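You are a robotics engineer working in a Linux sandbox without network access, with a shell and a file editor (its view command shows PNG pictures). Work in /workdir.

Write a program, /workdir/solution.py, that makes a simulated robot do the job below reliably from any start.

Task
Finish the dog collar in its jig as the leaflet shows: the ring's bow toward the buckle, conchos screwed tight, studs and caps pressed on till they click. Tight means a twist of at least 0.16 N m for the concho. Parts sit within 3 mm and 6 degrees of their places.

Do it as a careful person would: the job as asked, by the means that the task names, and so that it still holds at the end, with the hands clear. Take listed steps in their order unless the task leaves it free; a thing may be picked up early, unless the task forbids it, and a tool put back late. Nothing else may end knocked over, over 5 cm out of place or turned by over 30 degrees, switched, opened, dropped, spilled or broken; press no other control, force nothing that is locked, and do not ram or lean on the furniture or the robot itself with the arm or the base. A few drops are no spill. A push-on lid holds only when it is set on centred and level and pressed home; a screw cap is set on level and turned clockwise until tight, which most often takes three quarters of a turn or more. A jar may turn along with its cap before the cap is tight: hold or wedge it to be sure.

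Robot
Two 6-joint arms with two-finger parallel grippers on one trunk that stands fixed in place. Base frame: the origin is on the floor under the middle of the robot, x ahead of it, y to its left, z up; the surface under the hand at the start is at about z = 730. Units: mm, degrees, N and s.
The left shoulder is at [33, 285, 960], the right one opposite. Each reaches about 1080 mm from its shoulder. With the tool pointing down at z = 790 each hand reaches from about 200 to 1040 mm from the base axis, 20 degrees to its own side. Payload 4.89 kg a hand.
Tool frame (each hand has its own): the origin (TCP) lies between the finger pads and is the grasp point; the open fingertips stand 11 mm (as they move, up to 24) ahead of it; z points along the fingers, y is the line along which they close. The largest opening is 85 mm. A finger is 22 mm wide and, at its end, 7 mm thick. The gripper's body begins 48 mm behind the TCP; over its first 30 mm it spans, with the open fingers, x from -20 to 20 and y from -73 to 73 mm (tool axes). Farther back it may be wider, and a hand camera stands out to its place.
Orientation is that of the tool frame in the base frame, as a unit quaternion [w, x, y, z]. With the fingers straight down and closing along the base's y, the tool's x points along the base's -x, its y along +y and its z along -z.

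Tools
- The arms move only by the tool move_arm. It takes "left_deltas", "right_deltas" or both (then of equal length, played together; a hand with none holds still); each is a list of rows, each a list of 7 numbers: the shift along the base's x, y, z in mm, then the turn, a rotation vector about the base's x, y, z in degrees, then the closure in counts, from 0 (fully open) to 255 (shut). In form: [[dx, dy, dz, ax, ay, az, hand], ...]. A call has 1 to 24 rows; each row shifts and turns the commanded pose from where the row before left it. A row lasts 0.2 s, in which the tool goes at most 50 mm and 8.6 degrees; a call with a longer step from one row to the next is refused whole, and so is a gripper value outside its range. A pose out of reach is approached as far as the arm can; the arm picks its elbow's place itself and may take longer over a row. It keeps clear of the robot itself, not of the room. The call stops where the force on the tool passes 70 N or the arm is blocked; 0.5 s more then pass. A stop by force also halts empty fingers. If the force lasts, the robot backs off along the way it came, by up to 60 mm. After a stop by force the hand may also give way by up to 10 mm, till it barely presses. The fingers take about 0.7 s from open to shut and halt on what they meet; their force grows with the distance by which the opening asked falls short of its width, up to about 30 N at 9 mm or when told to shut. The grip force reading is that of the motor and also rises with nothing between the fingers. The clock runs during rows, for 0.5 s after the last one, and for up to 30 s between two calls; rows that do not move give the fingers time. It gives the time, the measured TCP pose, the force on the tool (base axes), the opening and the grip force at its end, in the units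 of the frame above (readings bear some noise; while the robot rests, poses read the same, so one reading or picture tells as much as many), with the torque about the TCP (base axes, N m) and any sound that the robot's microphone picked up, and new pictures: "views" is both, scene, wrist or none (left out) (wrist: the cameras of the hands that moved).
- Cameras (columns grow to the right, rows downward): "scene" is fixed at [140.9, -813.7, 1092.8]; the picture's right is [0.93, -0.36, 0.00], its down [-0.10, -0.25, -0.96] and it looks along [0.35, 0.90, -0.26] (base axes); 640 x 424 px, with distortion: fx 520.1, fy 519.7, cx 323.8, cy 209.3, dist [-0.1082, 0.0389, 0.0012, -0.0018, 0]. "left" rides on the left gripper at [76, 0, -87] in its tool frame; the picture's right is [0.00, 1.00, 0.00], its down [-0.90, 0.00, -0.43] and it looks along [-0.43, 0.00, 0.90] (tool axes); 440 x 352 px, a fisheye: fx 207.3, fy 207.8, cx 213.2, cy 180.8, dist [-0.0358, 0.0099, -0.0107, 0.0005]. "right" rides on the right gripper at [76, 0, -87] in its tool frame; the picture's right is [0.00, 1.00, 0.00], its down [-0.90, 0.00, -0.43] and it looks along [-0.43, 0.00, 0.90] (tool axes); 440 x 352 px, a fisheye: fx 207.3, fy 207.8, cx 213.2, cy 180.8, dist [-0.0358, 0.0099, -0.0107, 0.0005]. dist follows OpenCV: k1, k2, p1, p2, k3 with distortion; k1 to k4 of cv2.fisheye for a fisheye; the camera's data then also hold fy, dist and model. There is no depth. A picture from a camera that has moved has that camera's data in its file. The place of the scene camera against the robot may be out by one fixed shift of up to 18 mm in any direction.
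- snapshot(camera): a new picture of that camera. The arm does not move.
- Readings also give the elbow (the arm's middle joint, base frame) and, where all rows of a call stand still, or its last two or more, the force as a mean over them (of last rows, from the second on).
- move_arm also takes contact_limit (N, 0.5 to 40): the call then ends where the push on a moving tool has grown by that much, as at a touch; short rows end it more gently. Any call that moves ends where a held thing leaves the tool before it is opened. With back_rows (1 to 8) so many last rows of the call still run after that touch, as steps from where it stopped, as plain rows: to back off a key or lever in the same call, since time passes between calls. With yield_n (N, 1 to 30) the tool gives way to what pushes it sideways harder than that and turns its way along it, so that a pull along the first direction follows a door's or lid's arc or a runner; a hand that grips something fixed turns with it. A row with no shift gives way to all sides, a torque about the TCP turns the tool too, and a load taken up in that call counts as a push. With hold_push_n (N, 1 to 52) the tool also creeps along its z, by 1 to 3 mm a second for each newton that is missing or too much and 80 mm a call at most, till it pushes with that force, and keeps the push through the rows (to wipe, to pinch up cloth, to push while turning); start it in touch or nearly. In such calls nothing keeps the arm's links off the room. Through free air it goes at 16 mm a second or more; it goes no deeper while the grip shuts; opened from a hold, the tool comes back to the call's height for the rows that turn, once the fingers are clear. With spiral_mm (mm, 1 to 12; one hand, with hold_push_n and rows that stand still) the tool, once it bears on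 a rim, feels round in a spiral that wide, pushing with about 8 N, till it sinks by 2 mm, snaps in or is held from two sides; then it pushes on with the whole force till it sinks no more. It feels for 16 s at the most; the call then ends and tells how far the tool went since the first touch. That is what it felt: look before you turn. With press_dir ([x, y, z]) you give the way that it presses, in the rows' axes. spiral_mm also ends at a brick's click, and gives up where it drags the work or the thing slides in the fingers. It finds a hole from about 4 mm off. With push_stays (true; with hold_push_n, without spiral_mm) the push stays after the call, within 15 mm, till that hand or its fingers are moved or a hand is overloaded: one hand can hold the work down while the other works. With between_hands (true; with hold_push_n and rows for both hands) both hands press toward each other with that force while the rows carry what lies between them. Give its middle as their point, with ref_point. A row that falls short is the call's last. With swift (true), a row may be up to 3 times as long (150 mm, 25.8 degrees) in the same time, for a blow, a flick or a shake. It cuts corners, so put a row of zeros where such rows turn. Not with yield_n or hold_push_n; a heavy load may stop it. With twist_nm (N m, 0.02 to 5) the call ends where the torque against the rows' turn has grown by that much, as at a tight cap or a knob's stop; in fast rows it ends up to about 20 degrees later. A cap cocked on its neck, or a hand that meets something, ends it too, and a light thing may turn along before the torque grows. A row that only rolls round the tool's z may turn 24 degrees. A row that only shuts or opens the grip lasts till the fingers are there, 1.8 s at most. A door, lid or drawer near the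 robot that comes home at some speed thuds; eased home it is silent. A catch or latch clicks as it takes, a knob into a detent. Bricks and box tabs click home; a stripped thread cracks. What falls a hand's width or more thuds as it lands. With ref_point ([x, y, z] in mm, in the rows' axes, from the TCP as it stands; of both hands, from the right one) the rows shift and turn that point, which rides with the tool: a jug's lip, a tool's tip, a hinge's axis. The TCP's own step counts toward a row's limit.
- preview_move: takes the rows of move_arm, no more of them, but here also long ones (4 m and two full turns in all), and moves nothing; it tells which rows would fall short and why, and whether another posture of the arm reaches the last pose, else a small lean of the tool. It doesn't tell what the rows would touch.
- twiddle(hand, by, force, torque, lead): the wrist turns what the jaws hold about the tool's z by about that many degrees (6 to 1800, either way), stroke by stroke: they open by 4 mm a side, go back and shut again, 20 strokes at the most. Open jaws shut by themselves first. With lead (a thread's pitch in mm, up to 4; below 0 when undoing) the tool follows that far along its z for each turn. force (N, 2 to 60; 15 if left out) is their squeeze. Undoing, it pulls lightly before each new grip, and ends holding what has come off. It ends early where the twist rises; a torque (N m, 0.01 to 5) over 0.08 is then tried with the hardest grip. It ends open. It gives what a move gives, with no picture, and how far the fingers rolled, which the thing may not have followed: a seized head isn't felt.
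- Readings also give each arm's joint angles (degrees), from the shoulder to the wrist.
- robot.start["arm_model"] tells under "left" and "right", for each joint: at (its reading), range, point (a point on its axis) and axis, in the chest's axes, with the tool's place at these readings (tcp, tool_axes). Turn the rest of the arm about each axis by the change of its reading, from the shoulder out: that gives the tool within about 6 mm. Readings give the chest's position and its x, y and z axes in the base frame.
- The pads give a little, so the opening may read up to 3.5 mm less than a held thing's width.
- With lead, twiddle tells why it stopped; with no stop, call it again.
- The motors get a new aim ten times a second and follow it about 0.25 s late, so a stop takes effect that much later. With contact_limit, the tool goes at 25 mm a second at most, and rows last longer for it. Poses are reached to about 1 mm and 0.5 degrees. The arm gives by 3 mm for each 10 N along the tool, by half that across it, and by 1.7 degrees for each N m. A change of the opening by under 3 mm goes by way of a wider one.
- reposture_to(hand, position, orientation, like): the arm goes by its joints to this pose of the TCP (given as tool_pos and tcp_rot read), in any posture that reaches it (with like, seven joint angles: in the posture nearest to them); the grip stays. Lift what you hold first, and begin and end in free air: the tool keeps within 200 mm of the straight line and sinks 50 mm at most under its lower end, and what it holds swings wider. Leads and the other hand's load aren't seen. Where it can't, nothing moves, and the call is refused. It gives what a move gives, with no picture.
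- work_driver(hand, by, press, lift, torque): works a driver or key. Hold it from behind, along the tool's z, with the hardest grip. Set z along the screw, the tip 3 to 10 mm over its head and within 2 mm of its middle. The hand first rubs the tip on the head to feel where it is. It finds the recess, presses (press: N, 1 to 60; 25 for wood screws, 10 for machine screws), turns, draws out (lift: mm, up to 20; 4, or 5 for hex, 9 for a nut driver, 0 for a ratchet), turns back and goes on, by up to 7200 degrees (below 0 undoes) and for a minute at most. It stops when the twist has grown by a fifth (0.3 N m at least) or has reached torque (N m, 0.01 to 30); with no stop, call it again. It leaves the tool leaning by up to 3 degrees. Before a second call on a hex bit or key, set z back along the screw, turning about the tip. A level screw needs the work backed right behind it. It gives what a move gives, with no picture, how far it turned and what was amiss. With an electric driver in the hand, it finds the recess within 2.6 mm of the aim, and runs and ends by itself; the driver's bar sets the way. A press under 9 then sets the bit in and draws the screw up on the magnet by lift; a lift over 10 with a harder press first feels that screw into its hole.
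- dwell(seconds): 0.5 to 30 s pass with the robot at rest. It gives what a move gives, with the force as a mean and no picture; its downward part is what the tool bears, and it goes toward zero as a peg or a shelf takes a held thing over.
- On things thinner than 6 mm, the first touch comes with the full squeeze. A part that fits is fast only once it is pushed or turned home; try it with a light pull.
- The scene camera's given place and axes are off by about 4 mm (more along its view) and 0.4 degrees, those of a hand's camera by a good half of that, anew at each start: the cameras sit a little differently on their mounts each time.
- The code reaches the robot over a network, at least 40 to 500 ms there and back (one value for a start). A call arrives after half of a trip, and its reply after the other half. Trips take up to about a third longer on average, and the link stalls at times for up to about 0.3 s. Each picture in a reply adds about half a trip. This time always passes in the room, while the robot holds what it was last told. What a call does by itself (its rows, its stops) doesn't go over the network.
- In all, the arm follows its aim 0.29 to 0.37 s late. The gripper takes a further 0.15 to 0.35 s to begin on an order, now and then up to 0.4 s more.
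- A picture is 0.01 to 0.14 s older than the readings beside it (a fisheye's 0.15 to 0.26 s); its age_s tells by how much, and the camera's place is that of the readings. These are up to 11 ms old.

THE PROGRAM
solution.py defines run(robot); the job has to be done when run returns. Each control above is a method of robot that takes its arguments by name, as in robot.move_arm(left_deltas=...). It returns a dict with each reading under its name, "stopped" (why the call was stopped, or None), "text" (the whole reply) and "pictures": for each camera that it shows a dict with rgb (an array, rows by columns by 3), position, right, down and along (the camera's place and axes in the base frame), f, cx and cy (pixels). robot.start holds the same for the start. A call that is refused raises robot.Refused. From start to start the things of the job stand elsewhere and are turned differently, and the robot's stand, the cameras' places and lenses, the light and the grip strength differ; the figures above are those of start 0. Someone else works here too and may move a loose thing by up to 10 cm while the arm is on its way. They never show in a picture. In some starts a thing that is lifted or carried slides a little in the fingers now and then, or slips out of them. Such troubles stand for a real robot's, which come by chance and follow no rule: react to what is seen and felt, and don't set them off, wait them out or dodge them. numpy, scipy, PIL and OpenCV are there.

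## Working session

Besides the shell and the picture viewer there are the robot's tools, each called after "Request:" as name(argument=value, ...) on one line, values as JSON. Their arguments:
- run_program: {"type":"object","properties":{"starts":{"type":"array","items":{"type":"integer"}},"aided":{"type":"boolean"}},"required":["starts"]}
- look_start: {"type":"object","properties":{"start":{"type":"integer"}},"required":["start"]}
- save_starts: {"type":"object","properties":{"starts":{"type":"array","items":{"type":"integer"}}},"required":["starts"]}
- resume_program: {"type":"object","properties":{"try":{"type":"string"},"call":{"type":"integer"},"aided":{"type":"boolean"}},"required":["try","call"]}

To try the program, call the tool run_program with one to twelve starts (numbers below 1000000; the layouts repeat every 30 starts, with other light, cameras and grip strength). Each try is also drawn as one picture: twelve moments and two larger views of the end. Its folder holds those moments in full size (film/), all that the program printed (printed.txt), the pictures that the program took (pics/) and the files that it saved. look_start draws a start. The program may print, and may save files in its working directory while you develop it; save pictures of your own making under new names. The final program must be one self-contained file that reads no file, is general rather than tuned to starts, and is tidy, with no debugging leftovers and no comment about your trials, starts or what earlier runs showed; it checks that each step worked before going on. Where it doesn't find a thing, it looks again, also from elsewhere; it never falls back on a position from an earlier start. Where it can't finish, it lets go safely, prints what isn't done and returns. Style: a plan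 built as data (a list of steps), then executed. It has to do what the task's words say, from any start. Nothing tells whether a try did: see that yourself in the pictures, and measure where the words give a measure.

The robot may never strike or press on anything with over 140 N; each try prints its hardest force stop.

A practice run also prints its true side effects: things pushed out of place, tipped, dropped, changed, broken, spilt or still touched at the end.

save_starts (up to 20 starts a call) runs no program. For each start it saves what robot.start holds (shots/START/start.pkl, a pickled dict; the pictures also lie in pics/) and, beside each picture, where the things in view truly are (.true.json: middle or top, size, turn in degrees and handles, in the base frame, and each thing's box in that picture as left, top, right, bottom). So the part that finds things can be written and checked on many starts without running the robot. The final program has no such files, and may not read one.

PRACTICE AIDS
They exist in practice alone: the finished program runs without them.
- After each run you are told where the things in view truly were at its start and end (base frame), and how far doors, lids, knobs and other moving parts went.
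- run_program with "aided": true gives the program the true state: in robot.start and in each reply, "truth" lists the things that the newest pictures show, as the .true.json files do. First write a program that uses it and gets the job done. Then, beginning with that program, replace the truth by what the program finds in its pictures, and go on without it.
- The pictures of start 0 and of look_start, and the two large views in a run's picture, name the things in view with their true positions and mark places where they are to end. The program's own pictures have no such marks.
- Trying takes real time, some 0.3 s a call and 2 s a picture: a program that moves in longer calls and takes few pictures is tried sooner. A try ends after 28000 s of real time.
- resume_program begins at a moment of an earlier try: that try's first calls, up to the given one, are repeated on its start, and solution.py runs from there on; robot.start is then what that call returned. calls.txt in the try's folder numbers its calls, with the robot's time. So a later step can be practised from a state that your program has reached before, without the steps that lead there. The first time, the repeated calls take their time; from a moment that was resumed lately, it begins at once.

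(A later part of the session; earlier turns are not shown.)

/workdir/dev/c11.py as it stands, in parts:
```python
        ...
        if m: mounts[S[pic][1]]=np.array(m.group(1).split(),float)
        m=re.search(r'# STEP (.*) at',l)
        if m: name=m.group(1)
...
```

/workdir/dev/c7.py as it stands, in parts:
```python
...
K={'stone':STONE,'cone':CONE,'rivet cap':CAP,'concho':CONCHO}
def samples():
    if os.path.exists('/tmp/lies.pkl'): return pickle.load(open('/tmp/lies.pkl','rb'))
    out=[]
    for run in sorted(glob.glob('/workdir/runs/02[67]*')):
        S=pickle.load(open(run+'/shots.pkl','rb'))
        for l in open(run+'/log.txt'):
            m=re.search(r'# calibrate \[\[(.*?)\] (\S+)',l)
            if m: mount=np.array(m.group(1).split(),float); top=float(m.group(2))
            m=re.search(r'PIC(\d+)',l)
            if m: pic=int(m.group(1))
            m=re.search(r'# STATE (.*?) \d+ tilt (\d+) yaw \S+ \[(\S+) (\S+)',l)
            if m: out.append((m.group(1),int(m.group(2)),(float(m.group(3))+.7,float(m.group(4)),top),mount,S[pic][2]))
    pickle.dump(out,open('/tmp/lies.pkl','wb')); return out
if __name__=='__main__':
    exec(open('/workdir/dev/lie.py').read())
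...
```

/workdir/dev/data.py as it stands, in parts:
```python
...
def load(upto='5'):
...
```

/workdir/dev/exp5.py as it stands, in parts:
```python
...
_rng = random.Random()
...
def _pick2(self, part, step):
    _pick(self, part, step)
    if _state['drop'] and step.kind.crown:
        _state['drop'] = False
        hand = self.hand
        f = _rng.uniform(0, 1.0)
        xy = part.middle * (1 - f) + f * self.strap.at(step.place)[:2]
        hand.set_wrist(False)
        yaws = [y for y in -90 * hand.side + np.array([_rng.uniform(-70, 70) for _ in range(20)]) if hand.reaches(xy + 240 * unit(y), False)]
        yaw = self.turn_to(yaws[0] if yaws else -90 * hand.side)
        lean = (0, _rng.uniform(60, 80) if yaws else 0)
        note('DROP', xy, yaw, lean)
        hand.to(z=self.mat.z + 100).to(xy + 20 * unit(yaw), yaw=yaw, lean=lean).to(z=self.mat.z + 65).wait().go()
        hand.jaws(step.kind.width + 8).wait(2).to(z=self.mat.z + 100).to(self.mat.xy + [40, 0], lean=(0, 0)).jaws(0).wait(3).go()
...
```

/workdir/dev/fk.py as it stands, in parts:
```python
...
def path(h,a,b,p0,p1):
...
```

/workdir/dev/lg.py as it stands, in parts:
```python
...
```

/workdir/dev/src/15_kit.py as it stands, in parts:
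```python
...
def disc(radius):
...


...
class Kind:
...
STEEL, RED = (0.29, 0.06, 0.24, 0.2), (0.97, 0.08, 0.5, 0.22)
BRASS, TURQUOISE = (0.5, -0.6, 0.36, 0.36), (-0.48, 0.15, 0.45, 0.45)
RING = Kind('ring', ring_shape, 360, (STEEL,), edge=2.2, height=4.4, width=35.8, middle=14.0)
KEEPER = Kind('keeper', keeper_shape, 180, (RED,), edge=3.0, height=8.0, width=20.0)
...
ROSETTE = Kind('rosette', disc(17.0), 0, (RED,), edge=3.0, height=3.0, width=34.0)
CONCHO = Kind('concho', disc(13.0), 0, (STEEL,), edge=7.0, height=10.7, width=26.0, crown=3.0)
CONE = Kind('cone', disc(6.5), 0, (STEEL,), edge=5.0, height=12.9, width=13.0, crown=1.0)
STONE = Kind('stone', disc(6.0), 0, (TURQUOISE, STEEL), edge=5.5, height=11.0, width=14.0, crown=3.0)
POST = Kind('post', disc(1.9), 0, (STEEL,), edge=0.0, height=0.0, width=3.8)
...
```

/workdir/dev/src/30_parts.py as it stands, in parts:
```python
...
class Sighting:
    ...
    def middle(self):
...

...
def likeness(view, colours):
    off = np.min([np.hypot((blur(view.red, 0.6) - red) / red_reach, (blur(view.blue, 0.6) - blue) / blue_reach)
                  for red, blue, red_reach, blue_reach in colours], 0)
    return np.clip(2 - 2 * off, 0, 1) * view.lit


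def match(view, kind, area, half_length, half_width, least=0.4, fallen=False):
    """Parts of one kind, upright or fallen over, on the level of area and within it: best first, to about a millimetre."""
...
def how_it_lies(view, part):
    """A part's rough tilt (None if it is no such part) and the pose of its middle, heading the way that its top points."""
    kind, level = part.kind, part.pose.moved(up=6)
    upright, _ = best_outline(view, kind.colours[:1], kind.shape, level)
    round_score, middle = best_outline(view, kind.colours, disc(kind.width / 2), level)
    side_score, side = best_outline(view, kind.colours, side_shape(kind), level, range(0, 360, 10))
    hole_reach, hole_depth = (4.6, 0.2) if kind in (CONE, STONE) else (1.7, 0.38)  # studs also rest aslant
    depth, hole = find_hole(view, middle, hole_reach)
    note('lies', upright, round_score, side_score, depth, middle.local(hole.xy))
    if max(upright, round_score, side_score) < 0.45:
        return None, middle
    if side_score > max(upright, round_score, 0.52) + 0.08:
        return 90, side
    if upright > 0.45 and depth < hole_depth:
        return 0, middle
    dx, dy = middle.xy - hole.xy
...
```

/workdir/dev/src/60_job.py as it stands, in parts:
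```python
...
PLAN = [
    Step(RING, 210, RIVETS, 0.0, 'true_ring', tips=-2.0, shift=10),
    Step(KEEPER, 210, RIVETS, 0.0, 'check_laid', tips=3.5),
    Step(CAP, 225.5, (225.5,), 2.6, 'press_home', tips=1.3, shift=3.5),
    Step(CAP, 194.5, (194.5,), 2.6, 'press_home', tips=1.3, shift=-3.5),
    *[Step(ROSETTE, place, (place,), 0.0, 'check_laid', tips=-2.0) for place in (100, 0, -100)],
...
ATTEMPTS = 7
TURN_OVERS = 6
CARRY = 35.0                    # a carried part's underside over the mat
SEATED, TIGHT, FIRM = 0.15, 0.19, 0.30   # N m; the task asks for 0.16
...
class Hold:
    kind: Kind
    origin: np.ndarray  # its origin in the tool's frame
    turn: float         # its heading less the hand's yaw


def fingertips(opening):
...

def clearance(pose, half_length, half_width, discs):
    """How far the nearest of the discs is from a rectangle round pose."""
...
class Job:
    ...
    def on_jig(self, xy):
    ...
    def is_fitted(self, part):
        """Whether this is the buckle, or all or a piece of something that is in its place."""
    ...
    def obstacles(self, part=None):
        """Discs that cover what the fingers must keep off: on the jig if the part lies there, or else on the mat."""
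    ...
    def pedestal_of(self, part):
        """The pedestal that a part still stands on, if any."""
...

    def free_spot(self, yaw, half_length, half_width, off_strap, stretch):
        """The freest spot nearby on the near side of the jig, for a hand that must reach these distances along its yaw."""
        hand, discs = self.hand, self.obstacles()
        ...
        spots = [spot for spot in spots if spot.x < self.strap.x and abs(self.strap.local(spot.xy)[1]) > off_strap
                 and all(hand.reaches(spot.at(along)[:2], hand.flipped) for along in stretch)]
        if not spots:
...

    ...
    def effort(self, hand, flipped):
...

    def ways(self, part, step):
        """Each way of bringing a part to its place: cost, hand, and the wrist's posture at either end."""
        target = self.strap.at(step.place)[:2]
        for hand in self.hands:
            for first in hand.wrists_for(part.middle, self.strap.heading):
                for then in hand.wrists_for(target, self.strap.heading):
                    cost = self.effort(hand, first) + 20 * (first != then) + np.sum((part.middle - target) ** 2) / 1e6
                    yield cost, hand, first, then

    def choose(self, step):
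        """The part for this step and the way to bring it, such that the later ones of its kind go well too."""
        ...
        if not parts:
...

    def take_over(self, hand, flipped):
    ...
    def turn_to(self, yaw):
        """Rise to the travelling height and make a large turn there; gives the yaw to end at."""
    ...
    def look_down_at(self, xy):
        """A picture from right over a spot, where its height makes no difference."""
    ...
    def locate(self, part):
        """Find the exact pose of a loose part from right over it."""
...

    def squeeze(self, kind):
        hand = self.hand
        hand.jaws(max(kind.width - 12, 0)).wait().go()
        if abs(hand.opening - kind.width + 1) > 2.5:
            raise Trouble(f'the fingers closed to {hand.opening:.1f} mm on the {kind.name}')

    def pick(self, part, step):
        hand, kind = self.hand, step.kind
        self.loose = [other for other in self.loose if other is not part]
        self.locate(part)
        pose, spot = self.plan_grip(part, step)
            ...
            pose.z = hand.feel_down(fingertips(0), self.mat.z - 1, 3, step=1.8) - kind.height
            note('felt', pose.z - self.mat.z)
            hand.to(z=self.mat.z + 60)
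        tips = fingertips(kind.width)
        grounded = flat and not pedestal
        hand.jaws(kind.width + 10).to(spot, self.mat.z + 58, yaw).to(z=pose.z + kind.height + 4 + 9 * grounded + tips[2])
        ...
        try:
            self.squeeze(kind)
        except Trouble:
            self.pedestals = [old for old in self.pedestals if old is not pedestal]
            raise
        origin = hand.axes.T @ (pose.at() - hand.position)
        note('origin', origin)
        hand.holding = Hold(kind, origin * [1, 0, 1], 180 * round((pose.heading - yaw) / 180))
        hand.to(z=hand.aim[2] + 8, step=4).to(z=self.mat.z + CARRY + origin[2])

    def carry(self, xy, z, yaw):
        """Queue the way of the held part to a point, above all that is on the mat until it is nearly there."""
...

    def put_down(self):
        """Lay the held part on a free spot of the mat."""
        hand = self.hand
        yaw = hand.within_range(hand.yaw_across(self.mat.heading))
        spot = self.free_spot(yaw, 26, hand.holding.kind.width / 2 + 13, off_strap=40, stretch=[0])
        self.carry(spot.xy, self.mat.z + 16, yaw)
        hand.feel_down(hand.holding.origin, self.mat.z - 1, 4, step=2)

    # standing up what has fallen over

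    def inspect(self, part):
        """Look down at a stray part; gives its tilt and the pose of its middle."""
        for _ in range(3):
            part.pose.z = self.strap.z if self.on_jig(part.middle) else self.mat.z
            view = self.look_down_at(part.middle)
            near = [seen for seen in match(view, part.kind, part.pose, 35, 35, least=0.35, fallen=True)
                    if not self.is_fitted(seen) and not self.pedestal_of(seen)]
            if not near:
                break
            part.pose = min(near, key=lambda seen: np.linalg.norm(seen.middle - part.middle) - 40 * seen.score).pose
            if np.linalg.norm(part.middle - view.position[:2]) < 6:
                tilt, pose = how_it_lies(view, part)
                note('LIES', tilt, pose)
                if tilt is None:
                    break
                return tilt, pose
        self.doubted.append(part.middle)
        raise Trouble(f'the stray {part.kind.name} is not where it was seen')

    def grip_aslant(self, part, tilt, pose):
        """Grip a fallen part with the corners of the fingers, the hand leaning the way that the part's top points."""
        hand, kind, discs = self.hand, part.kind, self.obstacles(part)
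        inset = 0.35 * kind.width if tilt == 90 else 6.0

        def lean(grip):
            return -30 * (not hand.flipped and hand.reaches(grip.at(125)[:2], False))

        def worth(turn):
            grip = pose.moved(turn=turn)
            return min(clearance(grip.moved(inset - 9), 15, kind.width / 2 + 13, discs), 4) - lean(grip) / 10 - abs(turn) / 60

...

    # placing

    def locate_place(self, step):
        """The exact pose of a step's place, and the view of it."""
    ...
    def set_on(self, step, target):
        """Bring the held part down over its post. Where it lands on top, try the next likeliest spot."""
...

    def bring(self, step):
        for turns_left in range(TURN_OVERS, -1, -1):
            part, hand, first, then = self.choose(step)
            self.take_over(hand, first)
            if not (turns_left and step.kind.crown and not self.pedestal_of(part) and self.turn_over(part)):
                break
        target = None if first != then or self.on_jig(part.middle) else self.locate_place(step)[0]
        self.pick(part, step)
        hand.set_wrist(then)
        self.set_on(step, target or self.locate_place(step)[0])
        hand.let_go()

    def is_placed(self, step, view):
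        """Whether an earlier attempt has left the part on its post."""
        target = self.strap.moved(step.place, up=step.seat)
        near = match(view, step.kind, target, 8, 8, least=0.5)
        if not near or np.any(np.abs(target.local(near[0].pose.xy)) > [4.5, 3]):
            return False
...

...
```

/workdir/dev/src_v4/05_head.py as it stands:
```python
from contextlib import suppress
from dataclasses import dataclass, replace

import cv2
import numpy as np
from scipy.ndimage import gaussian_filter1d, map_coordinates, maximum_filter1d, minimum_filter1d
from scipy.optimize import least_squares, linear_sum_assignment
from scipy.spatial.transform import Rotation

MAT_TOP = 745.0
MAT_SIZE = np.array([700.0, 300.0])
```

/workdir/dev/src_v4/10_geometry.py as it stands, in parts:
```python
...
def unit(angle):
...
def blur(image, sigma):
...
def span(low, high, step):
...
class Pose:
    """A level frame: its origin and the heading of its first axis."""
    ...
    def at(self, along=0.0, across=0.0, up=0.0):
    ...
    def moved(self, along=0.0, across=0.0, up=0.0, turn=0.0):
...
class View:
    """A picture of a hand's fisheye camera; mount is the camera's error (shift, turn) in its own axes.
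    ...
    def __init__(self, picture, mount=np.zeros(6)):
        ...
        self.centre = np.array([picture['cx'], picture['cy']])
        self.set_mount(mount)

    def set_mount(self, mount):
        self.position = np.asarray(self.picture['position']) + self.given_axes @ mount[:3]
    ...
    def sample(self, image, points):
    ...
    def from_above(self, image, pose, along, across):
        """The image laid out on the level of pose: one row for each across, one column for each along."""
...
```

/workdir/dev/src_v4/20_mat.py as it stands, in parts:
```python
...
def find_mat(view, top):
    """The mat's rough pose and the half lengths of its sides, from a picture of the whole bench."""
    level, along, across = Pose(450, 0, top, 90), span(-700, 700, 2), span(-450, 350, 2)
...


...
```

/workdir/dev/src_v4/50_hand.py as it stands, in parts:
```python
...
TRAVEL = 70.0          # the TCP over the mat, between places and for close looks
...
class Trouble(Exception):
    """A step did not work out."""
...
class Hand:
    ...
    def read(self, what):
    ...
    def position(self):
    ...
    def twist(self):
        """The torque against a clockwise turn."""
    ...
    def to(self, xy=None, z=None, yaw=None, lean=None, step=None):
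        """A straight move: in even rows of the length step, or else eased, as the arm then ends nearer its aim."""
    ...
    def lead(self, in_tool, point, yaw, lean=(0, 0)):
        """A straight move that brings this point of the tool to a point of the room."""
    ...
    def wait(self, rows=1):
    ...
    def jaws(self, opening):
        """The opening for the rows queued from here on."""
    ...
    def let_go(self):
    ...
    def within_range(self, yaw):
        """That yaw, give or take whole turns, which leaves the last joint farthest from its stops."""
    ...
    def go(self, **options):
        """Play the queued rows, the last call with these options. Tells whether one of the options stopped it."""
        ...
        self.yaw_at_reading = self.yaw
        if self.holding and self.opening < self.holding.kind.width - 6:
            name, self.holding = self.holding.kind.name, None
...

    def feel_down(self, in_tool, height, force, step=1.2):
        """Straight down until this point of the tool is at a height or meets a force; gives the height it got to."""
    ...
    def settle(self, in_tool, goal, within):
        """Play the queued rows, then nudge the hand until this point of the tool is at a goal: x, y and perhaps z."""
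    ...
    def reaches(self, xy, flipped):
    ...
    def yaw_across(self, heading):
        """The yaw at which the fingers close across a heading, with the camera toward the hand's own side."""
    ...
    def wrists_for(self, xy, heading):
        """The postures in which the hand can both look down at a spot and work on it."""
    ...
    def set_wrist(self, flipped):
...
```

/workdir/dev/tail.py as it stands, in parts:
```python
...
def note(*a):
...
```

View /tmp/o.png

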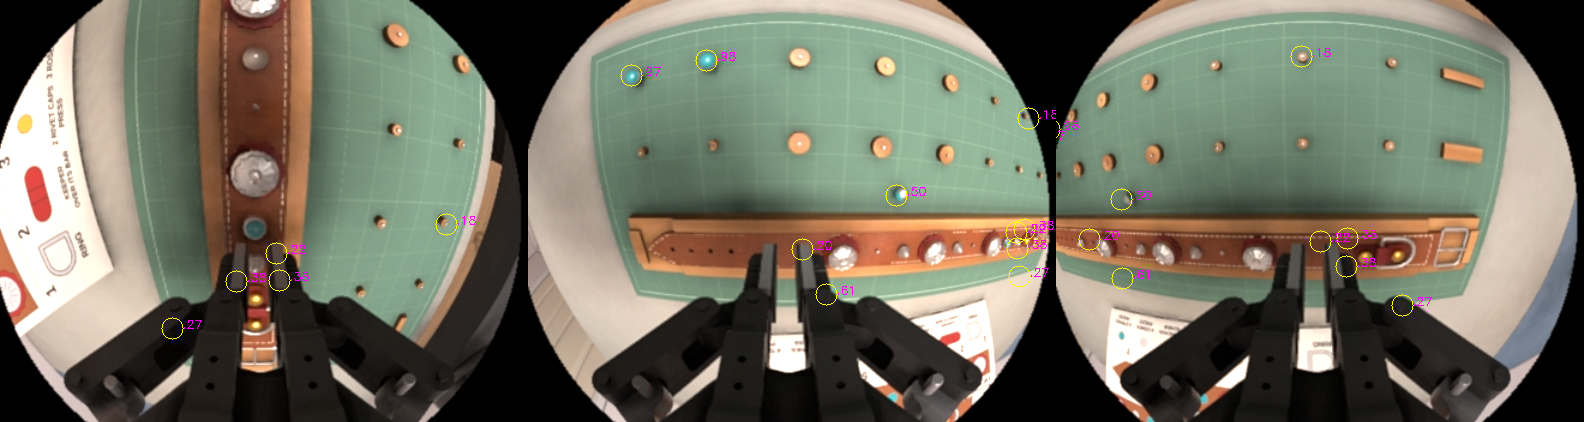

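```bash
cd /workdir/dev; python3 - <<'E'
def sub(f,a,b):
    s=open(f).read(); assert s.count(a)==1,(f,a,s.count(a)); open(f,'w').write(s.replace(a,b))
g='src/10_geometry.py'
sub(g,'''        self.set_mount(mount)

''','''        rows, columns = np.indices(self.light.shape)
        below_tips = rows - picture['cy'] - 12
        self.fingers = (below_tips > 0) & (np.abs(columns - picture['cx']) < 55 + 1.3 * below_tips)
        self.set_mount(mount)

''')
sub('src/30_parts.py','0, 1) * view.lit','0, 1) * view.lit * ~view.fingers')
sub('src/50_hand.py','self.opening < self.holding.kind.width - 6','self.opening < self.holding.opening - 4')
j='src/60_job.py'
sub(j,'''    origin: np.ndarray  # its origin in the tool's frame
    turn: float         # its heading less the hand's yaw
''','''    opening: float
    origin: np.ndarray  # its origin in the tool's frame
    turn: float = 0     # its heading less the hand's yaw
''')
sub(j,'''and all(hand.reaches(spot.at(along)[:2], hand.flipped) for along in stretch)]''','''and all(hand.reaches(spot.at(along)[:2], flipped) for along in stretch for flipped in {False, hand.flipped})]''')
s=open(j).read()
a=s.index("    def ways("); b=s.index("    def choose(")
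s=s[:a]+'''    def ways(self, part, step):
        """Each way of taking a part: its cost, the hand, the wrist's posture, and whether that reaches the place too."""
        target = self.strap.at(step.place)[:2]
        for hand in self.hands:
            for flipped in hand.wrists_for(part.middle, self.strap.heading):
                direct = flipped in hand.wrists_for(target, self.strap.heading)
                yield self.effort(hand, flipped) + 20 * (not direct) + np.sum((part.middle - target) ** 2) / 1e6, hand, flipped, direct

'''+s[b:]
a=s.index("    def squeeze("); b=s.index("    def pick(")
s=s[:a]+s[b:]
a=s.index("    def put_down(self):"); b=s.index("    # placing")
s=s[:a]+'''    def put_down(self):
        """Lay the held part on a free spot of the mat."""
        hand, hold = self.hand, self.hand.holding
        yaw = hand.within_range(hand.yaw_across(self.mat.heading))
        spot = self.free_spot(yaw, 26, hold.kind.width / 2 + 13, off_strap=40, stretch=[0])
        self.carry(spot.xy, self.mat.z + 16, yaw)
        hand.feel_down(hold.origin, self.mat.z - 1, 4, step=2)
        hand.let_go()
        self.loose.insert(0, Sighting(hold.kind, spot.moved(turn=hold.turn), 1.0))

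    # standing up what has fallen over

    def inspect(self, part):
        """Look down at a stray part; gives its tilt (None if it is not there) and the pose of its middle."""
        for _ in range(3):
            part.pose.z = self.strap.z if self.on_jig(part.middle) else self.mat.z
            view = self.look_down_at(part.middle)
            near = [seen for seen in match(view, part.kind, part.pose, 35, 35, least=0.35, fallen=True)
                    if not self.is_fitted(seen) and not self.pedestal_of(seen)]
            if not near:
                break
            part.pose = min(near, key=lambda seen: np.linalg.norm(seen.middle - part.middle) - 40 * seen.score).pose
            if np.linalg.norm(part.middle - view.position[:2]) < 6:
                return how_it_lies(view, part)
        return None, part.pose

    def grip_aslant(self, part, tilt, pose):
        """Grip a fallen part with the fingers' corners; where there is room, the hand leans the way that its top points."""
        hand, kind, discs = self.hand, part.kind, self.obstacles(part)
        inset, ground = 0.35 * kind.width if tilt == 90 else 6.0, part.pose.z
        grips = [(pose.moved(turn=turn).moved(inset), lean) for turn in span(-180, 165, 15) for lean in (-30, 0)]
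        grips = [(spot, lean) for spot, lean in grips if not lean or not hand.flipped and hand.reaches(spot.at(125)[:2], False)]

        def worth(grip):
            spot, lean = grip
            room = clearance(spot.moved(-4.5 if lean else -11), 14.5 if lean else 11, kind.width / 2 + 13, discs)
            turn = abs(spot.heading - pose.heading)
            return min(room, 3) + bool(lean) - turn / 200 - 3 * (turn > 20 and tilt < 180)

        spot, lean = max(grips, key=worth)
        note('aslant', spot, lean, worth((spot, lean)))
        yaw, corner = self.turn_to(spot.heading + 180), fingertips(kind.width) + [11, 0, 0]
        hand.jaws(kind.width + 10)
        for height in (self.mat.z + 48, ground + kind.width + 4):
            hand.lead(corner, [*spot.xy, height], yaw, (0, lean))
        if hand.feel_down(corner, ground + 0.7, 4, step=2.5) > ground + 4.5:
            raise Trouble(f'the fingers met something on the way down to the fallen {kind.name}')
        hand.settle(corner, spot.xy if hand.touched else [*spot.xy, ground + 0.7], 1.2)
        hand.jaws(0).wait().go()
        if hand.opening < 5:
            raise Trouble(f'the fingers missed the fallen {kind.name}')
        hand.holding = Hold(kind, hand.opening, corner - [inset, 0, 0])
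        hand.to(z=self.mat.z + TRAVEL).to(lean=(0, 0))

    def tip_out(self):
        """Let the held part go just over a free spot of the mat, with the hand leaning far away from its camera."""
        hand, kind = self.hand, self.hand.holding.kind
        yaw, corner = self.turn_to(-90 * hand.side), fingertips(kind.width) - [11, 0, 0]
        spot = self.free_spot(yaw, 22, kind.width / 2 + 14, off_strap=80, stretch=[-130, 0, 210])
        hand.to(spot.xy, self.mat.z + TRAVEL, yaw)
        for height in (30, 6):
            hand.lead(corner, spot.at(-6, up=height), yaw, (0, 60))
        hand.feel_down(corner, self.mat.z + 1, 4, step=2)
        hand.let_go().wait().to(z=self.mat.z + 50).to(z=self.mat.z + TRAVEL, lean=(0, 0))
        self.loose.insert(0, Sighting(kind, spot.moved(-10), 1.0))

    def stands_upright(self, part):
        """Whether a stray part can be picked as it is. If it has fallen over, it is given a quarter turn toward upright."""
        hand = self.hand
        tilt, pose = self.inspect(part)
        note('LIES', tilt, pose)
        if tilt == 0:
            return True
        self.forget(part)
        if tilt is None:
            self.doubted.append(part.middle)
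            return False
        if hand.reaches(pose.xy, False):
            hand.set_wrist(False)
        self.grip_aslant(part, tilt, pose)
        self.put_down() if hand.flipped else self.tip_out()
        return False

'''+s[b:]
a=s.index("    def bring(self, step):"); b=s.index("    def is_placed")
s=s[:a]+'''    def bring(self, step):
        """Take a part to its place. A stray one may first have to be stood up, or laid where the place is within reach."""
        for rounds_left in range(HANDLINGS, 0, -1):
            part, hand, flipped, direct = self.choose(step)
            self.take_over(hand, flipped)
            if rounds_left > 1 and step.kind.crown and not self.pedestal_of(part) and not self.stands_upright(part):
                continue
            target = self.locate_place(step)[0] if direct and not self.on_jig(part.middle) else None
            self.pick(part, step)
            if direct:
                self.set_on(step, target or self.locate_place(step)[0])
                hand.let_go()
                return
            self.put_down()
        raise Trouble(f'the {step.kind.name} cannot be brought to its place')

'''+s[b:]
open(j,'w').write(s)
sub(j,"TURN_OVERS = 6\n","HANDLINGS = 9\n")
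sub(j,'''        try:
            self.squeeze(kind)
        except Trouble:
            self.pedestals = [old for old in self.pedestals if old is not pedestal]
            raise
''','''        hand.jaws(max(kind.width - 12, 0)).wait().go()
        if abs(hand.opening - kind.width + 1) > 2.5:
            self.pedestals = [old for old in self.pedestals if old is not pedestal]
            raise Trouble(f'the fingers closed to {hand.opening:.1f} mm on the {kind.name}')
''')
sub(j,"Hold(kind, origin * [1, 0, 1]","Hold(kind, hand.opening, origin * [1, 0, 1]")
sub(j,'''        self.loose = [other for other in self.loose if other is not part]
        self.locate(part)''','''        self.forget(part)
        self.locate(part)''')
sub(j,'''    def free_spot(''','''    def forget(self, part):
        self.loose = [other for other in self.loose if other is not part]

    def free_spot(''')
sub(j,'''            note('felt', pose.z - self.mat.z)
''','''            note('felt', pose.z - self.mat.z)
            if pose.z < self.mat.z - 4:
                raise Trouble(f'the {kind.name} is no longer where it was seen')
''')
s=open('exp5.py').read()
s=s.replace("        hand.set_wrist(False)\n","").replace("if hand.reaches(xy + 240 * unit(y), False)]","if hand.reaches(xy + 240 * unit(y), False) and not hand.flipped]")
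s=s.replace("f = _rng.uniform(0, 1.0)","f = _rng.uniform(0.2, 1.0)").replace("lean = (0, _rng.uniform(60, 80) if yaws else 0)","lean = (0, _rng.uniform(65, 78) if yaws else 0)")
s=s.replace("hand.to(z=self.mat.z + 100).to(xy + 20 * unit(yaw), yaw=yaw, lean=lean).to(z=self.mat.z + 65)","hand.to(z=self.mat.z + 100).to(xy + 20 * unit(yaw), yaw=yaw, lean=lean).to(z=self.mat.z + 55)")
open('exp5.py','w').write(s)
E
./build.sh exp5.py
```

```text
1401 ../solution.py
```

Request:
run_program(starts=[10,26,13], aided=true)

```text
start 10: the program ran to its end; ended at 1361 s after 449 calls; force stops 0; side effects: none; picture: runs/032_start10/film.png
truly, at the start (base frame, mm): dee ring middle [340.0, 381.0, 755.0], turned -90.0 degrees; ring keeper middle [270.0, 376.0, 757.0], turned -90.0 degrees; leather rosette middle [340.0, 96.0, 754.0], turned -90.0 degrees; leather rosette middle [340.0, 26.0, 754.0], turned -90.0 degrees; leather rosette middle [340.0, -44.0, 754.0], turned -90.0 degrees; rivet cap middle [340.0, 306.0, 757.0], turned -90.0 degrees; rivet cap middle [270.0, 306.0, 757.0], turned -90.0 degrees; cone stud middle [340.0, 236.0, 759.0], turned -90.0 degrees; cone stud middle [270.0, 236.0, 759.0], turned -90.0 degrees; cone stud middle [340.0, 166.0, 759.0], turned -90.0 degrees; cone stud middle [270.0, 166.0, 759.0], turned -90.0 degrees; concho middle [270.0, 96.0, 758.0], turned -90.0 degrees; concho middle [270.0, 26.0, 758.0], turned -90.0 degrees; concho middle [270.0, -44.0, 758.0], turned -90.0 degrees; turquoise stud middle [340.0, -114.0, 758.0], turned -90.0 degrees; turquoise stud middle [270.0, -114.0, 758.0], turned -90.0 degrees
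truly, at the end (base frame, mm): dee ring middle [436.0, 321.0, 764.0], turned -92.0 degrees; ring keeper middle [435.0, 306.0, 765.0], turned -90.0 degrees; leather rosette middle [435.0, 197.0, 763.0], turned -90.0 degrees; leather rosette middle [435.0, 97.0, 763.0], turned -90.0 degrees; leather rosette middle [436.0, -3.0, 763.0], turned -90.0 degrees; rivet cap middle [435.0, 291.0, 769.0], turned -71.0 degrees; rivet cap middle [435.0, 322.0, 770.0], turned -90.0 degrees; cone stud middle [435.0, 132.0, 768.0], turned -133.0 degrees; cone stud middle [435.0, 260.0, 768.0], turned -90.0 degrees; cone stud middle [392.0, 107.0, 750.0], turned 109.0 degrees; cone stud middle [435.0, 60.0, 768.0], turned -90.0 degrees; concho middle [435.0, 196.0, 772.0], turned -90.0 degrees; concho middle [435.0, 96.0, 772.0], turned -90.0 degrees; concho middle [435.0, -4.0, 772.0], turned 138.0 degrees; turquoise stud middle [435.0, 160.0, 767.0], turned -92.0 degrees; turquoise stud middle [435.0, 232.0, 767.0], turned -90.0 degrees
rivet cap at +194.5 mm: the rivet cap slipped out of the fingers
concho at +100 mm: the concho slipped out of the fingers
concho at -100 mm: the concho slipped out of the fingers
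cone at +36 mm: the cone slipped out of the fingers
cone at -36 mm: the cone slipped out of the fingers
cone at -164 mm: the cone is not where it was seen
cone at -164 mm: the cone is not where it was seen
cone at -164 mm: no loose cone is in sight
cone at -164 mm: the cone is not where it was seen
cone at -164 mm: the cone is not where it was seen
stone at -64 mm: the stone slipped out of the fingers
stone at -64 mm: the fingers met something on the way down to the fallen stone
stone at -136 mm: the stone slipped out of the fingers
The collar is finished.

start 26: the program ran to its end; ended at 1016 s after 345 calls; force stops 0; side effects: none; picture: runs/032_start26/film.png
truly, at the start (base frame, mm): dee ring middle [440.0, 231.0, 755.0], turned -90.0 degrees; ring keeper middle [370.0, 226.0, 757.0], turned -90.0 degrees; leather rosette middle [440.0, -54.0, 754.0], turned -90.0 degrees; leather rosette middle [440.0, -124.0, 754.0], turned -90.0 degrees; leather rosette middle [440.0, -194.0, 754.0], turned -90.0 degrees; rivet cap middle [440.0, 156.0, 757.0], turned -90.0 degrees; rivet cap middle [370.0, 156.0, 757.0], turned -90.0 degrees; cone stud middle [440.0, 86.0, 759.0], turned -90.0 degrees; cone stud middle [370.0, 86.0, 759.0], turned -90.0 degrees; cone stud middle [440.0, 16.0, 759.0], turned -90.0 degrees; cone stud middle [370.0, 16.0, 759.0], turned -90.0 degrees; concho middle [370.0, -54.0, 758.0], turned -90.0 degrees; concho middle [370.0, -124.0, 758.0], turned -90.0 degrees; concho middle [370.0, -194.0, 758.0], turned -90.0 degrees; turquoise stud middle [440.0, -264.0, 758.0], turned -90.0 degrees; turquoise stud middle [370.0, -264.0, 758.0], turned -90.0 degrees
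truly, at the end (base frame, mm): dee ring middle [535.0, 170.0, 764.0], turned -92.0 degrees; ring keeper middle [534.0, 154.0, 765.0], turned -90.0 degrees; leather rosette middle [535.0, 43.0, 763.0], turned -90.0 degrees; leather rosette middle [535.0, -57.0, 763.0], turned -90.0 degrees; leather rosette middle [534.0, -157.0, 763.0], turned -89.0 degrees; rivet cap middle [535.0, 138.0, 769.0], turned -90.0 degrees; rivet cap middle [535.0, 169.0, 769.0], turned -90.0 degrees; cone stud middle [535.0, -21.0, 768.0], turned 126.0 degrees; cone stud middle [535.0, 107.0, 768.0], turned -90.0 degrees; cone stud middle [535.0, -221.0, 768.0], turned 107.0 degrees; cone stud middle [535.0, -93.0, 768.0], turned -90.0 degrees; concho middle [535.0, 43.0, 772.0], turned 166.0 degrees; concho middle [535.0, -57.0, 772.0], turned -5.0 degrees; concho middle [535.0, -157.0, 772.0], turned 164.0 degrees; turquoise stud middle [535.0, 79.0, 767.0], turned 143.0 degrees; turquoise stud middle [535.0, 7.0, 767.0], turned -90.0 degrees
concho at +100 mm: the concho slipped out of the fingers
concho at +0 mm: the concho slipped out of the fingers
concho at -100 mm: the concho slipped out of the fingers
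cone at +36 mm: the cone slipped out of the fingers
cone at +36 mm: the cone at +36 mm does not go over its post
cone at -36 mm: the cone slipped out of the fingers
stone at +136 mm: the stone slipped out of the fingers
The collar is finished.

start 13: the program ran to its end; ended at 749 s after 250 calls; force stops 0; side effects: none; picture: runs/032_start13/film.png
truly, at the start (base frame, mm): dee ring middle [390.0, 331.0, 755.0], turned -90.0 degrees; ring keeper middle [320.0, 326.0, 757.0], turned -90.0 degrees; leather rosette middle [390.0, 46.0, 754.0], turned -90.0 degrees; leather rosette middle [390.0, -24.0, 754.0], turned -90.0 degrees; leather rosette middle [390.0, -94.0, 754.0], turned -90.0 degrees; rivet cap middle [390.0, 256.0, 757.0], turned -90.0 degrees; rivet cap middle [320.0, 256.0, 757.0], turned -90.0 degrees; cone stud middle [390.0, 186.0, 759.0], turned -90.0 degrees; cone stud middle [320.0, 186.0, 759.0], turned -90.0 degrees; cone stud middle [390.0, 116.0, 759.0], turned -90.0 degrees; cone stud middle [320.0, 116.0, 759.0], turned -90.0 degrees; concho middle [320.0, 46.0, 758.0], turned -90.0 degrees; concho middle [320.0, -24.0, 758.0], turned -90.0 degrees; concho middle [320.0, -94.0, 758.0], turned -90.0 degrees; turquoise stud middle [390.0, -164.0, 758.0], turned -90.0 degrees; turquoise stud middle [320.0, -164.0, 758.0], turned -90.0 degrees
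truly, at the end (base frame, mm): dee ring middle [486.0, 273.0, 764.0], turned -91.0 degrees; ring keeper middle [486.0, 257.0, 765.0], turned -90.0 degrees; leather rosette middle [486.0, 147.0, 763.0], turned -89.0 degrees; leather rosette middle [486.0, 47.0, 763.0], turned -90.0 degrees; leather rosette middle [486.0, -53.0, 763.0], turned -90.0 degrees; rivet cap middle [486.0, 241.0, 769.0], turned -64.0 degrees; rivet cap middle [486.0, 272.0, 769.0], turned -90.0 degrees; cone stud middle [486.0, 211.0, 768.0], turned -90.0 degrees; cone stud middle [486.0, 83.0, 768.0], turned -90.0 degrees; cone stud middle [486.0, -117.0, 768.0], turned -90.0 degrees; concho middle [486.0, 147.0, 772.0], turned -90.0 degrees; concho middle [486.0, 47.0, 772.0], turned -91.0 degrees; concho middle [486.0, -53.0, 772.0], turned -48.0 degrees; turquoise stud middle [486.0, 111.0, 767.0], turned -176.0 degrees; turquoise stud middle [486.0, 183.0, 767.0], turned -88.0 degrees; turquoise stud middle [486.0, -89.0, 767.0], turned -90.0 degrees
rivet cap at +225.5 mm: the rivet cap slipped out of the fingers
concho at -100 mm: the concho slipped out of the fingers
stone at +136 mm: the stone slipped out of the fingers
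stone at +64 mm: the stone slipped out of the fingers
The collar is finished.
```

```bash
cd /workdir; cat > dev/ev.sh <<'E'
#!/bin/bash
for r in "$@"; do python3 /workdir/dev/lg.py $r 0 9999 'STEP (riv|con|sto)|DROP|LIES|TRUTH|TROUBLE|GAVE|WRONG|REFUSED|aslant <' | sed -E 's/ # //; s/\.00//g; s/\.[0-9]+//g; s/TRUTH (.)\w+ (.)\w+/T\1\2/; s/rivet //; s/ stud//; s/TROUBLE the//; s/out of the fingers//; s/ 7[4-6][0-9] h/ h/; s/[][]//g' | tr '\n' '|' | sed 's/STEP/\n/g' | grep -vE '^ [a-z]+ at [-+0-9]+ mm\|$'; echo; done
E
chmod +x dev/ev.sh; dev/ev.sh 032_start10 032_start26 032_start13
```

```text
 cap at +194 mm|DROP 413 293 -90 0 0| cap slipped |TlF cap 414 278 765 8|LIES 0 <413 277 h370>|
 concho at +100 mm|DROP 370 156 -26 0 65| concho slipped |TlF concho 363 163 750 0|LIES 0 <362 161 h90>|
 concho at -100 mm|DROP 358 -22 -73 0 77| concho slipped |TlF concho 361 -42 751 161|LIES 180 <361 -42 h-90>|aslant <356 -45 h-150> 0 2|TlF concho 350 -74 757 89|LIES 180 <351 -80 h-108>|aslant <349 -85 h-108> -30 4|TlF concho 351 -76 750 180|LIES 180 <350 -77 h0>|aslant <353 -82 h-60> -30 3|WRONG|TlF concho 355 -69 757 90|LIES 90 <356 -70 h270>|aslant <356 -79 h270> -30 4|TlF concho 353 -77 750 180|LIES 180 <353 -77 h0>|aslant <358 -80 h-30> -30 3|TlF concho 357 -69 757 89|LIES 180 <358 -74 h108>|aslant <356 -68 h108> -30 4|TlF concho 349 -77 750 0|LIES 0 <349 -77 h-90>|
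 cone at +36 mm|DROP 412 157 -90 0 0| cone slipped |TlF cone 413 137 768 6|LIES 0 <412 135 h190>|
 cone at -36 mm|DROP 384 116 -31 0 72| cone slipped |
 cone at -164 mm|TlF cone 392 107 750 124|LIES None <390 107 h350>| cone is not where it was seen|TlF cone 392 107 750 124|LIES None <390 104 h250>|TlT ring keeper 435 307 765 0|LIES None <271 303 h90>| cone is not where it was seen|TlF cone 392 107 750 124|LIES None <389 106 h250>|TlF cone 392 107 750 124|LIES None <389 106 h230>|TROUBLE no loose cone is in sight| cone is not where it was seen| cone is not where it was seen|GAVEUP gave up on the cone at -164 mm|
 stone at -64 mm|DROP 395 -57 -95 0 71| stone slipped |TlF leather rosette 435 -4 763 0|LIES 135 <395 -58 h-96>|aslant <400 -59 h-6> 0 -5| fingers met something on the way down to the fallen stone|TlF leather rosette 435 -4 763 0|LIES 135 <394 -58 h-93>|aslant <400 -58 h-3> 0 -5|WRONG|TlF cone 392 107 750 124|LIES 90 <302 65 h190>|aslant <297 64 h190> -30 4|TlF cone 392 107 750 124|LIES 180 <305 67 h-90>|aslant <305 61 h-90> -30 4|TlF cone 392 107 750 124|LIES 90 <302 69 h90>|aslant <302 74 h90> -30 4|TlF cone 392 107 750 124|LIES 0 <301 67 h90>|
 stone at -136 mm|DROP 315 -143 45 0 75| stone slipped |TrF leather rosette 435 -4 763 0|LIES 0 <342 -122 h270>|


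 concho at +100 mm|DROP 486 15 -106 0 72| concho slipped |TlF concho 489 27 750 0|LIES 0 <488 26 h90>|
 concho at +0 mm|DROP 415 -105 -20 0 66| concho slipped |TlF concho 401 -102 750 0|LIES 0 <401 -102 h90>|
 concho at -100 mm|DROP 405 -186 -90 0 0| concho slipped |TlF concho 405 -206 750 0|LIES 0 <405 -206 h90>|
 cone at +36 mm|DROP 519 -3 -101 0 75| cone slipped |TlF cone 519 -16 766 124|LIES 135 <519 -14 h-110>|aslant <523 -19 h-50> 0 -0|TlF cone 410 65 750 124|LIES 0 <408 63 h-90>| cone at +36 mm does not go over its post|TlF cone 407 52 750 124|LIES 135 <405 50 h33>|aslant <410 53 h33> -30 4|TlF cone 405 56 751 0|LIES 0 <405 54 h-90>|
 cone at -36 mm|DROP 467 -16 -31 0 75| cone slipped |
 cone at -164 mm|TlF cone 473 -22 750 124|LIES 135 <471 -21 h-21>|aslant <477 -24 h-21> -30 4|TlF cone 405 58 751 0|LIES 0 <405 57 h-90>|
 stone at +136 mm|DROP 514 5 -104 0 70| stone slipped |TlF turquoise 494 -25 750 0|LIES 0 <490 -24 h350>|


 cap at +225 mm|DROP 432 263 -90 0 0| cap slipped |TlF cap 418 299 751 90|LIES 90 <418 299 h540>|aslant <414 299 h540> 0 3|
 cap at +194 mm|TlF cap 354 225 749 0|LIES 0 <354 225 h50>|
 concho at -100 mm|DROP 419 -69 -47 0 72| concho slipped |TlF concho 413 -61 750 0|LIES 0 <413 -59 h90>|
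 stone at +136 mm|DROP 386 -24 -79 0 74| stone slipped |TlF turquoise 333 -124 750 0|LIES 0 <333 -123 h350>|
 stone at +64 mm|DROP 436 -29 -84 0 75| stone slipped |TlF turquoise 440 -66 750 0|LIES 0 <440 -64 h370>|
```

```bash
cd /workdir; cat > dev/c13.py <<'E'
import sys; sys.path.insert(0,'/workdir/dev')
from c7 import *
NM={'turquoise stud':'stone','cone stud':'cone','rivet cap':'rivet cap','concho':'concho'}
def more():
    out=[]
    for run in sorted(glob.glob('/workdir/runs/0[2-9]*/log.txt')):
        if run.split('/')[-2][:3]<'029': continue
        txt=open(run).read()
        if 'TRUTH' not in txt: continue
        cache='/tmp/lies_%s.pkl'%run.split('/')[-2]
        if not os.path.exists(cache):
            S=pickle.load(open(run.replace('log.txt','shots.pkl'),'rb')); mounts={}; o=[]
            for l in txt.split('\n'):
                m=re.search(r'PIC(\d+)',l)
                if m: pic=int(m.group(1))
                m=re.search(r'# calibrate \[\[(.*?)\] (\S+)',l)
                if m: mounts[S[pic][1]]=np.array(m.group(1).split(),float); top=float(m.group(2))
                m=re.search(r'# STEP (.*) at',l)
                if m: name=m.group(1)
                m=re.search(r'# TRUTH \w+ \w+ \[\[(.*?) \[(\S+) (\S+) (\S+)\] (\d+)',l)
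                if m and NM.get(m.group(1))==name:
                    x,y,z=map(float,m.groups()[1:4]); v=View(S[pic][2],mounts[S[pic][1]])
                    if np.linalg.norm(v.position[:2]-[x,y])<12: o.append((name,int(m.group(5)),(x,y,top+(16.8 if z>761 else 0)),mounts[S[pic][1]],S[pic][2]))
            pickle.dump(o,open(cache,'wb'))
        out+=pickle.load(open(cache,'rb'))
    return out
def ALL(): return samples()+more()
if __name__=='__main__':
    import c7
    last=[None]
    def note(*a): last[0]=a
    c7.note=note
    S=ALL(); tiles=[]; n=0
    for i,(name,tilt,xyz,mount,pic) in enumerate(S):
        v=View(pic,mount); P=Pose(*xyz,90)
        near=match(v,K[name],P,30,30,0.35,fallen=True)
        t=None
        if near:
            seen=min(near,key=lambda s:np.linalg.norm(s.middle-P.xy)); t,pose=how_it_lies(v,seen)
        ok={None:False,0:tilt<45,90:80<tilt<115,135:115<tilt<170,180:tilt>135}[t]
        if ok: continue
        print(i,name,tilt,t,np.round(last[0][1:-1],2) if near else '')
        w=span(-18,18,0.25); P=Pose(*xyz,0).moved(up=6)
        rgb=v.from_above(np.asarray(pic['rgb']),P,w,w[::-1]); like=v.from_above(likeness(v,K[name].colours),P,w,w[::-1])
        tt=np.vstack([np.clip(rgb*1.4,0,255).astype(np.uint8),cv2.cvtColor((like*255).astype(np.uint8),cv2.COLOR_GRAY2RGB)]).copy()
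        cv2.putText(tt,'%d %s %d>%s'%(i,name[:4],tilt,t),(2,12),0,0.45,(255,255,0),1); tiles.append(tt)
    print(len(S),len(tiles))
    while len(tiles)%9: tiles.append(tiles[0]*0)
    cv2.imwrite('/tmp/o.png',np.vstack([np.hstack(tiles[k:k+9]) for k in range(0,len(tiles),9)])[...,::-1])
E
python3 dev/c13.py
```

```text
14 stone 121 90 [0.05 0.54 0.68 0.31]
161 concho 89 180 [0.2  0.2  0.58 0.07]
165 concho 89 180 [0.17 0.17 0.57 0.09]
168 cone 124 None [0.22 0.22 0.28 0.33]
169 cone 124 None 
170 cone 124 None [0.38 0.38 0.36 0.29]
171 cone 124 None 
181 cone 124 0 [0.54 0.54 0.53 0.17]
187 8
```

View /tmp/o.png

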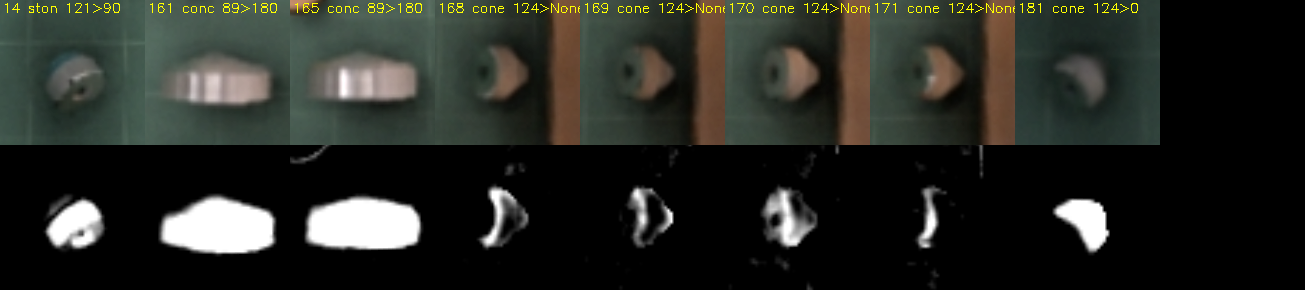

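```bash
cd /workdir; cat > /tmp/q.py <<'E'
import sys; sys.path.insert(0,'/workdir/dev')
from c13 import *
S=ALL()
for i in (168,169,170,171):
    name,tilt,xyz,mount,pic=S[i]; v=View(pic,mount); P=Pose(*xyz,0).moved(up=6)
    xs=np.array([-4,-2,0,2,4,6,9,13,16,25])
    print(i,' '.join('%.2f/%.2f'%(v.sample(blur(v.red,.6),P.at(x,0)[None])[0],v.sample(blur(v.blue,.6),P.at(x,0)[None])[0]) for x in xs))
E
python3 /tmp/q.py
```

```text
168 0.04/-0.06 0.32/-0.04 0.45/-0.08 0.45/-0.07 0.40/-0.08 0.25/-0.05 0.16/-0.11 0.57/-0.20 0.56/-0.24 0.63/-0.13
169 0.10/-0.01 0.32/-0.05 0.46/-0.11 0.46/-0.09 0.39/-0.03 0.21/-0.06 0.20/-0.09 0.55/-0.17 0.56/-0.19 0.62/-0.14
170 0.13/-0.02 0.32/-0.04 0.44/-0.06 0.44/-0.06 0.44/-0.07 0.37/-0.21 0.31/-0.18 0.54/-0.17 0.56/-0.17 0.61/-0.11
171 0.14/-0.01 0.37/-0.03 0.48/-0.11 0.48/-0.13 0.44/-0.12 0.27/-0.11 0.23/-0.10 0.54/-0.17 0.56/-0.19 0.60/-0.11
```

```bash
cd /workdir/dev; python3 - <<'E'
def sub(f,a,b):
    s=open(f).read(); assert s.count(a)==1,(f,a,s.count(a)); open(f,'w').write(s.replace(a,b))
k='src/15_kit.py'
sub(k,"RING = Kind(","WARM_STEEL = (0.42, -0.06, 0.16, 0.14)  # where it mirrors the jig\nRING = Kind(")
sub(k,"disc(13.0), 0, (STEEL,)","disc(13.0), 0, (STEEL, WARM_STEEL)")
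sub(k,"disc(6.5), 0, (STEEL,)","disc(6.5), 0, (STEEL, WARM_STEEL)")
sub(k,"(TURQUOISE, STEEL)","(TURQUOISE, STEEL, WARM_STEEL)")
p='src/30_parts.py'
sub(p,"(4.6, 0.2) if kind in (CONE, STONE) else (1.7, 0.38)","(4.6, 0.27) if kind in (CONE, STONE) else (1.7, 0.45)")
sub(p,"depth < hole_depth:","depth < hole_depth * upright:")
sub(p,"max(upright, round_score, 0.52) + 0.08","max(upright, round_score) + 0.08")
sub(p,"side_score) < 0.45:","side_score) < 0.4:")
E
python3 c13.py; python3 c11.py | tail -12
```

```text
14 stone 121 90 [0.05 0.54 0.68 0.31]
83 stone 118 90 [0.04 0.4  0.56 0.16]
186 stone 0 135 [0.51 0.35 0.45 0.14]
187 3
/workdir/runs/023_start201 19 rivet cap 180 [0.93 0.93 0.69 1.1 ]
/workdir/runs/023_start201 26 rivet cap 180 [0.93 0.93 0.7  0.75]
('concho', '0') 82 up 0.73..0.92 side- -0.57..-0.42 d 0.06..0.23 err 0.00..0.50 n 1.00..1.00
('cone', '0') 106 up 0.56..0.92 side- -0.23..0.04 d 0.00..0.11 err 0.00..0.71 n 1.00..1.00
('rivet cap', '0') 53 up 0.64..0.87 side- -0.15..0.05 d 0.06..0.23 err 0.00..0.50 n 1.00..1.00
('rivet cap', '180') 2 up 0.93..0.93 side- -0.25..-0.23 d 0.75..1.10 err 0.00..0.00 n 1.00..1.00
('stone', '0') 93 up 0.76..0.91 side- -0.27..-0.07 d 0.00..0.12 err 0.00..1.58 n 1.00..1.00
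```

```bash
cd /workdir/dev; python3 - <<'E'
def sub(f,a,b):
    s=open(f).read(); assert s.count(a)==1,(f,a,s.count(a)); open(f,'w').write(s.replace(a,b))
p='src/30_parts.py'
sub(p,"if upright > 0.45 and depth < hole_depth * upright:","if upright > 0.45 and (kind is STONE or depth < hole_depth * upright):")
j='src/60_job.py'
sub(j,"        self.put_down() if hand.flipped else self.tip_out()\n","        if hand.flipped:\n            self.put_down()\n        else:\n            self.tip_out()\n")
h='src/05_head.py'
s=open(h).read()
open(h,'w').write('''"""Finish the dog collar in its jig.

PLAN lists the leaflet's steps. Each part and each post is found with a hand's camera from right above, the
part is lowered over its post by feel, and the step is checked by sight, by the click or by the twist.
"""
'''+s)
sub('src/20_mat.py',"The mat's rough pose and the half lengths of its sides, from a picture of the whole bench.","The mat's rough pose, from a picture of the whole bench.")
E
python3 c13.py; ./build.sh; cp -r src src_v5
```

```text
14 stone 121 90 [0.05 0.54 0.68 0.31]
83 stone 118 90 [0.04 0.4  0.56 0.16]
187 2
1367 ../solution.py
```

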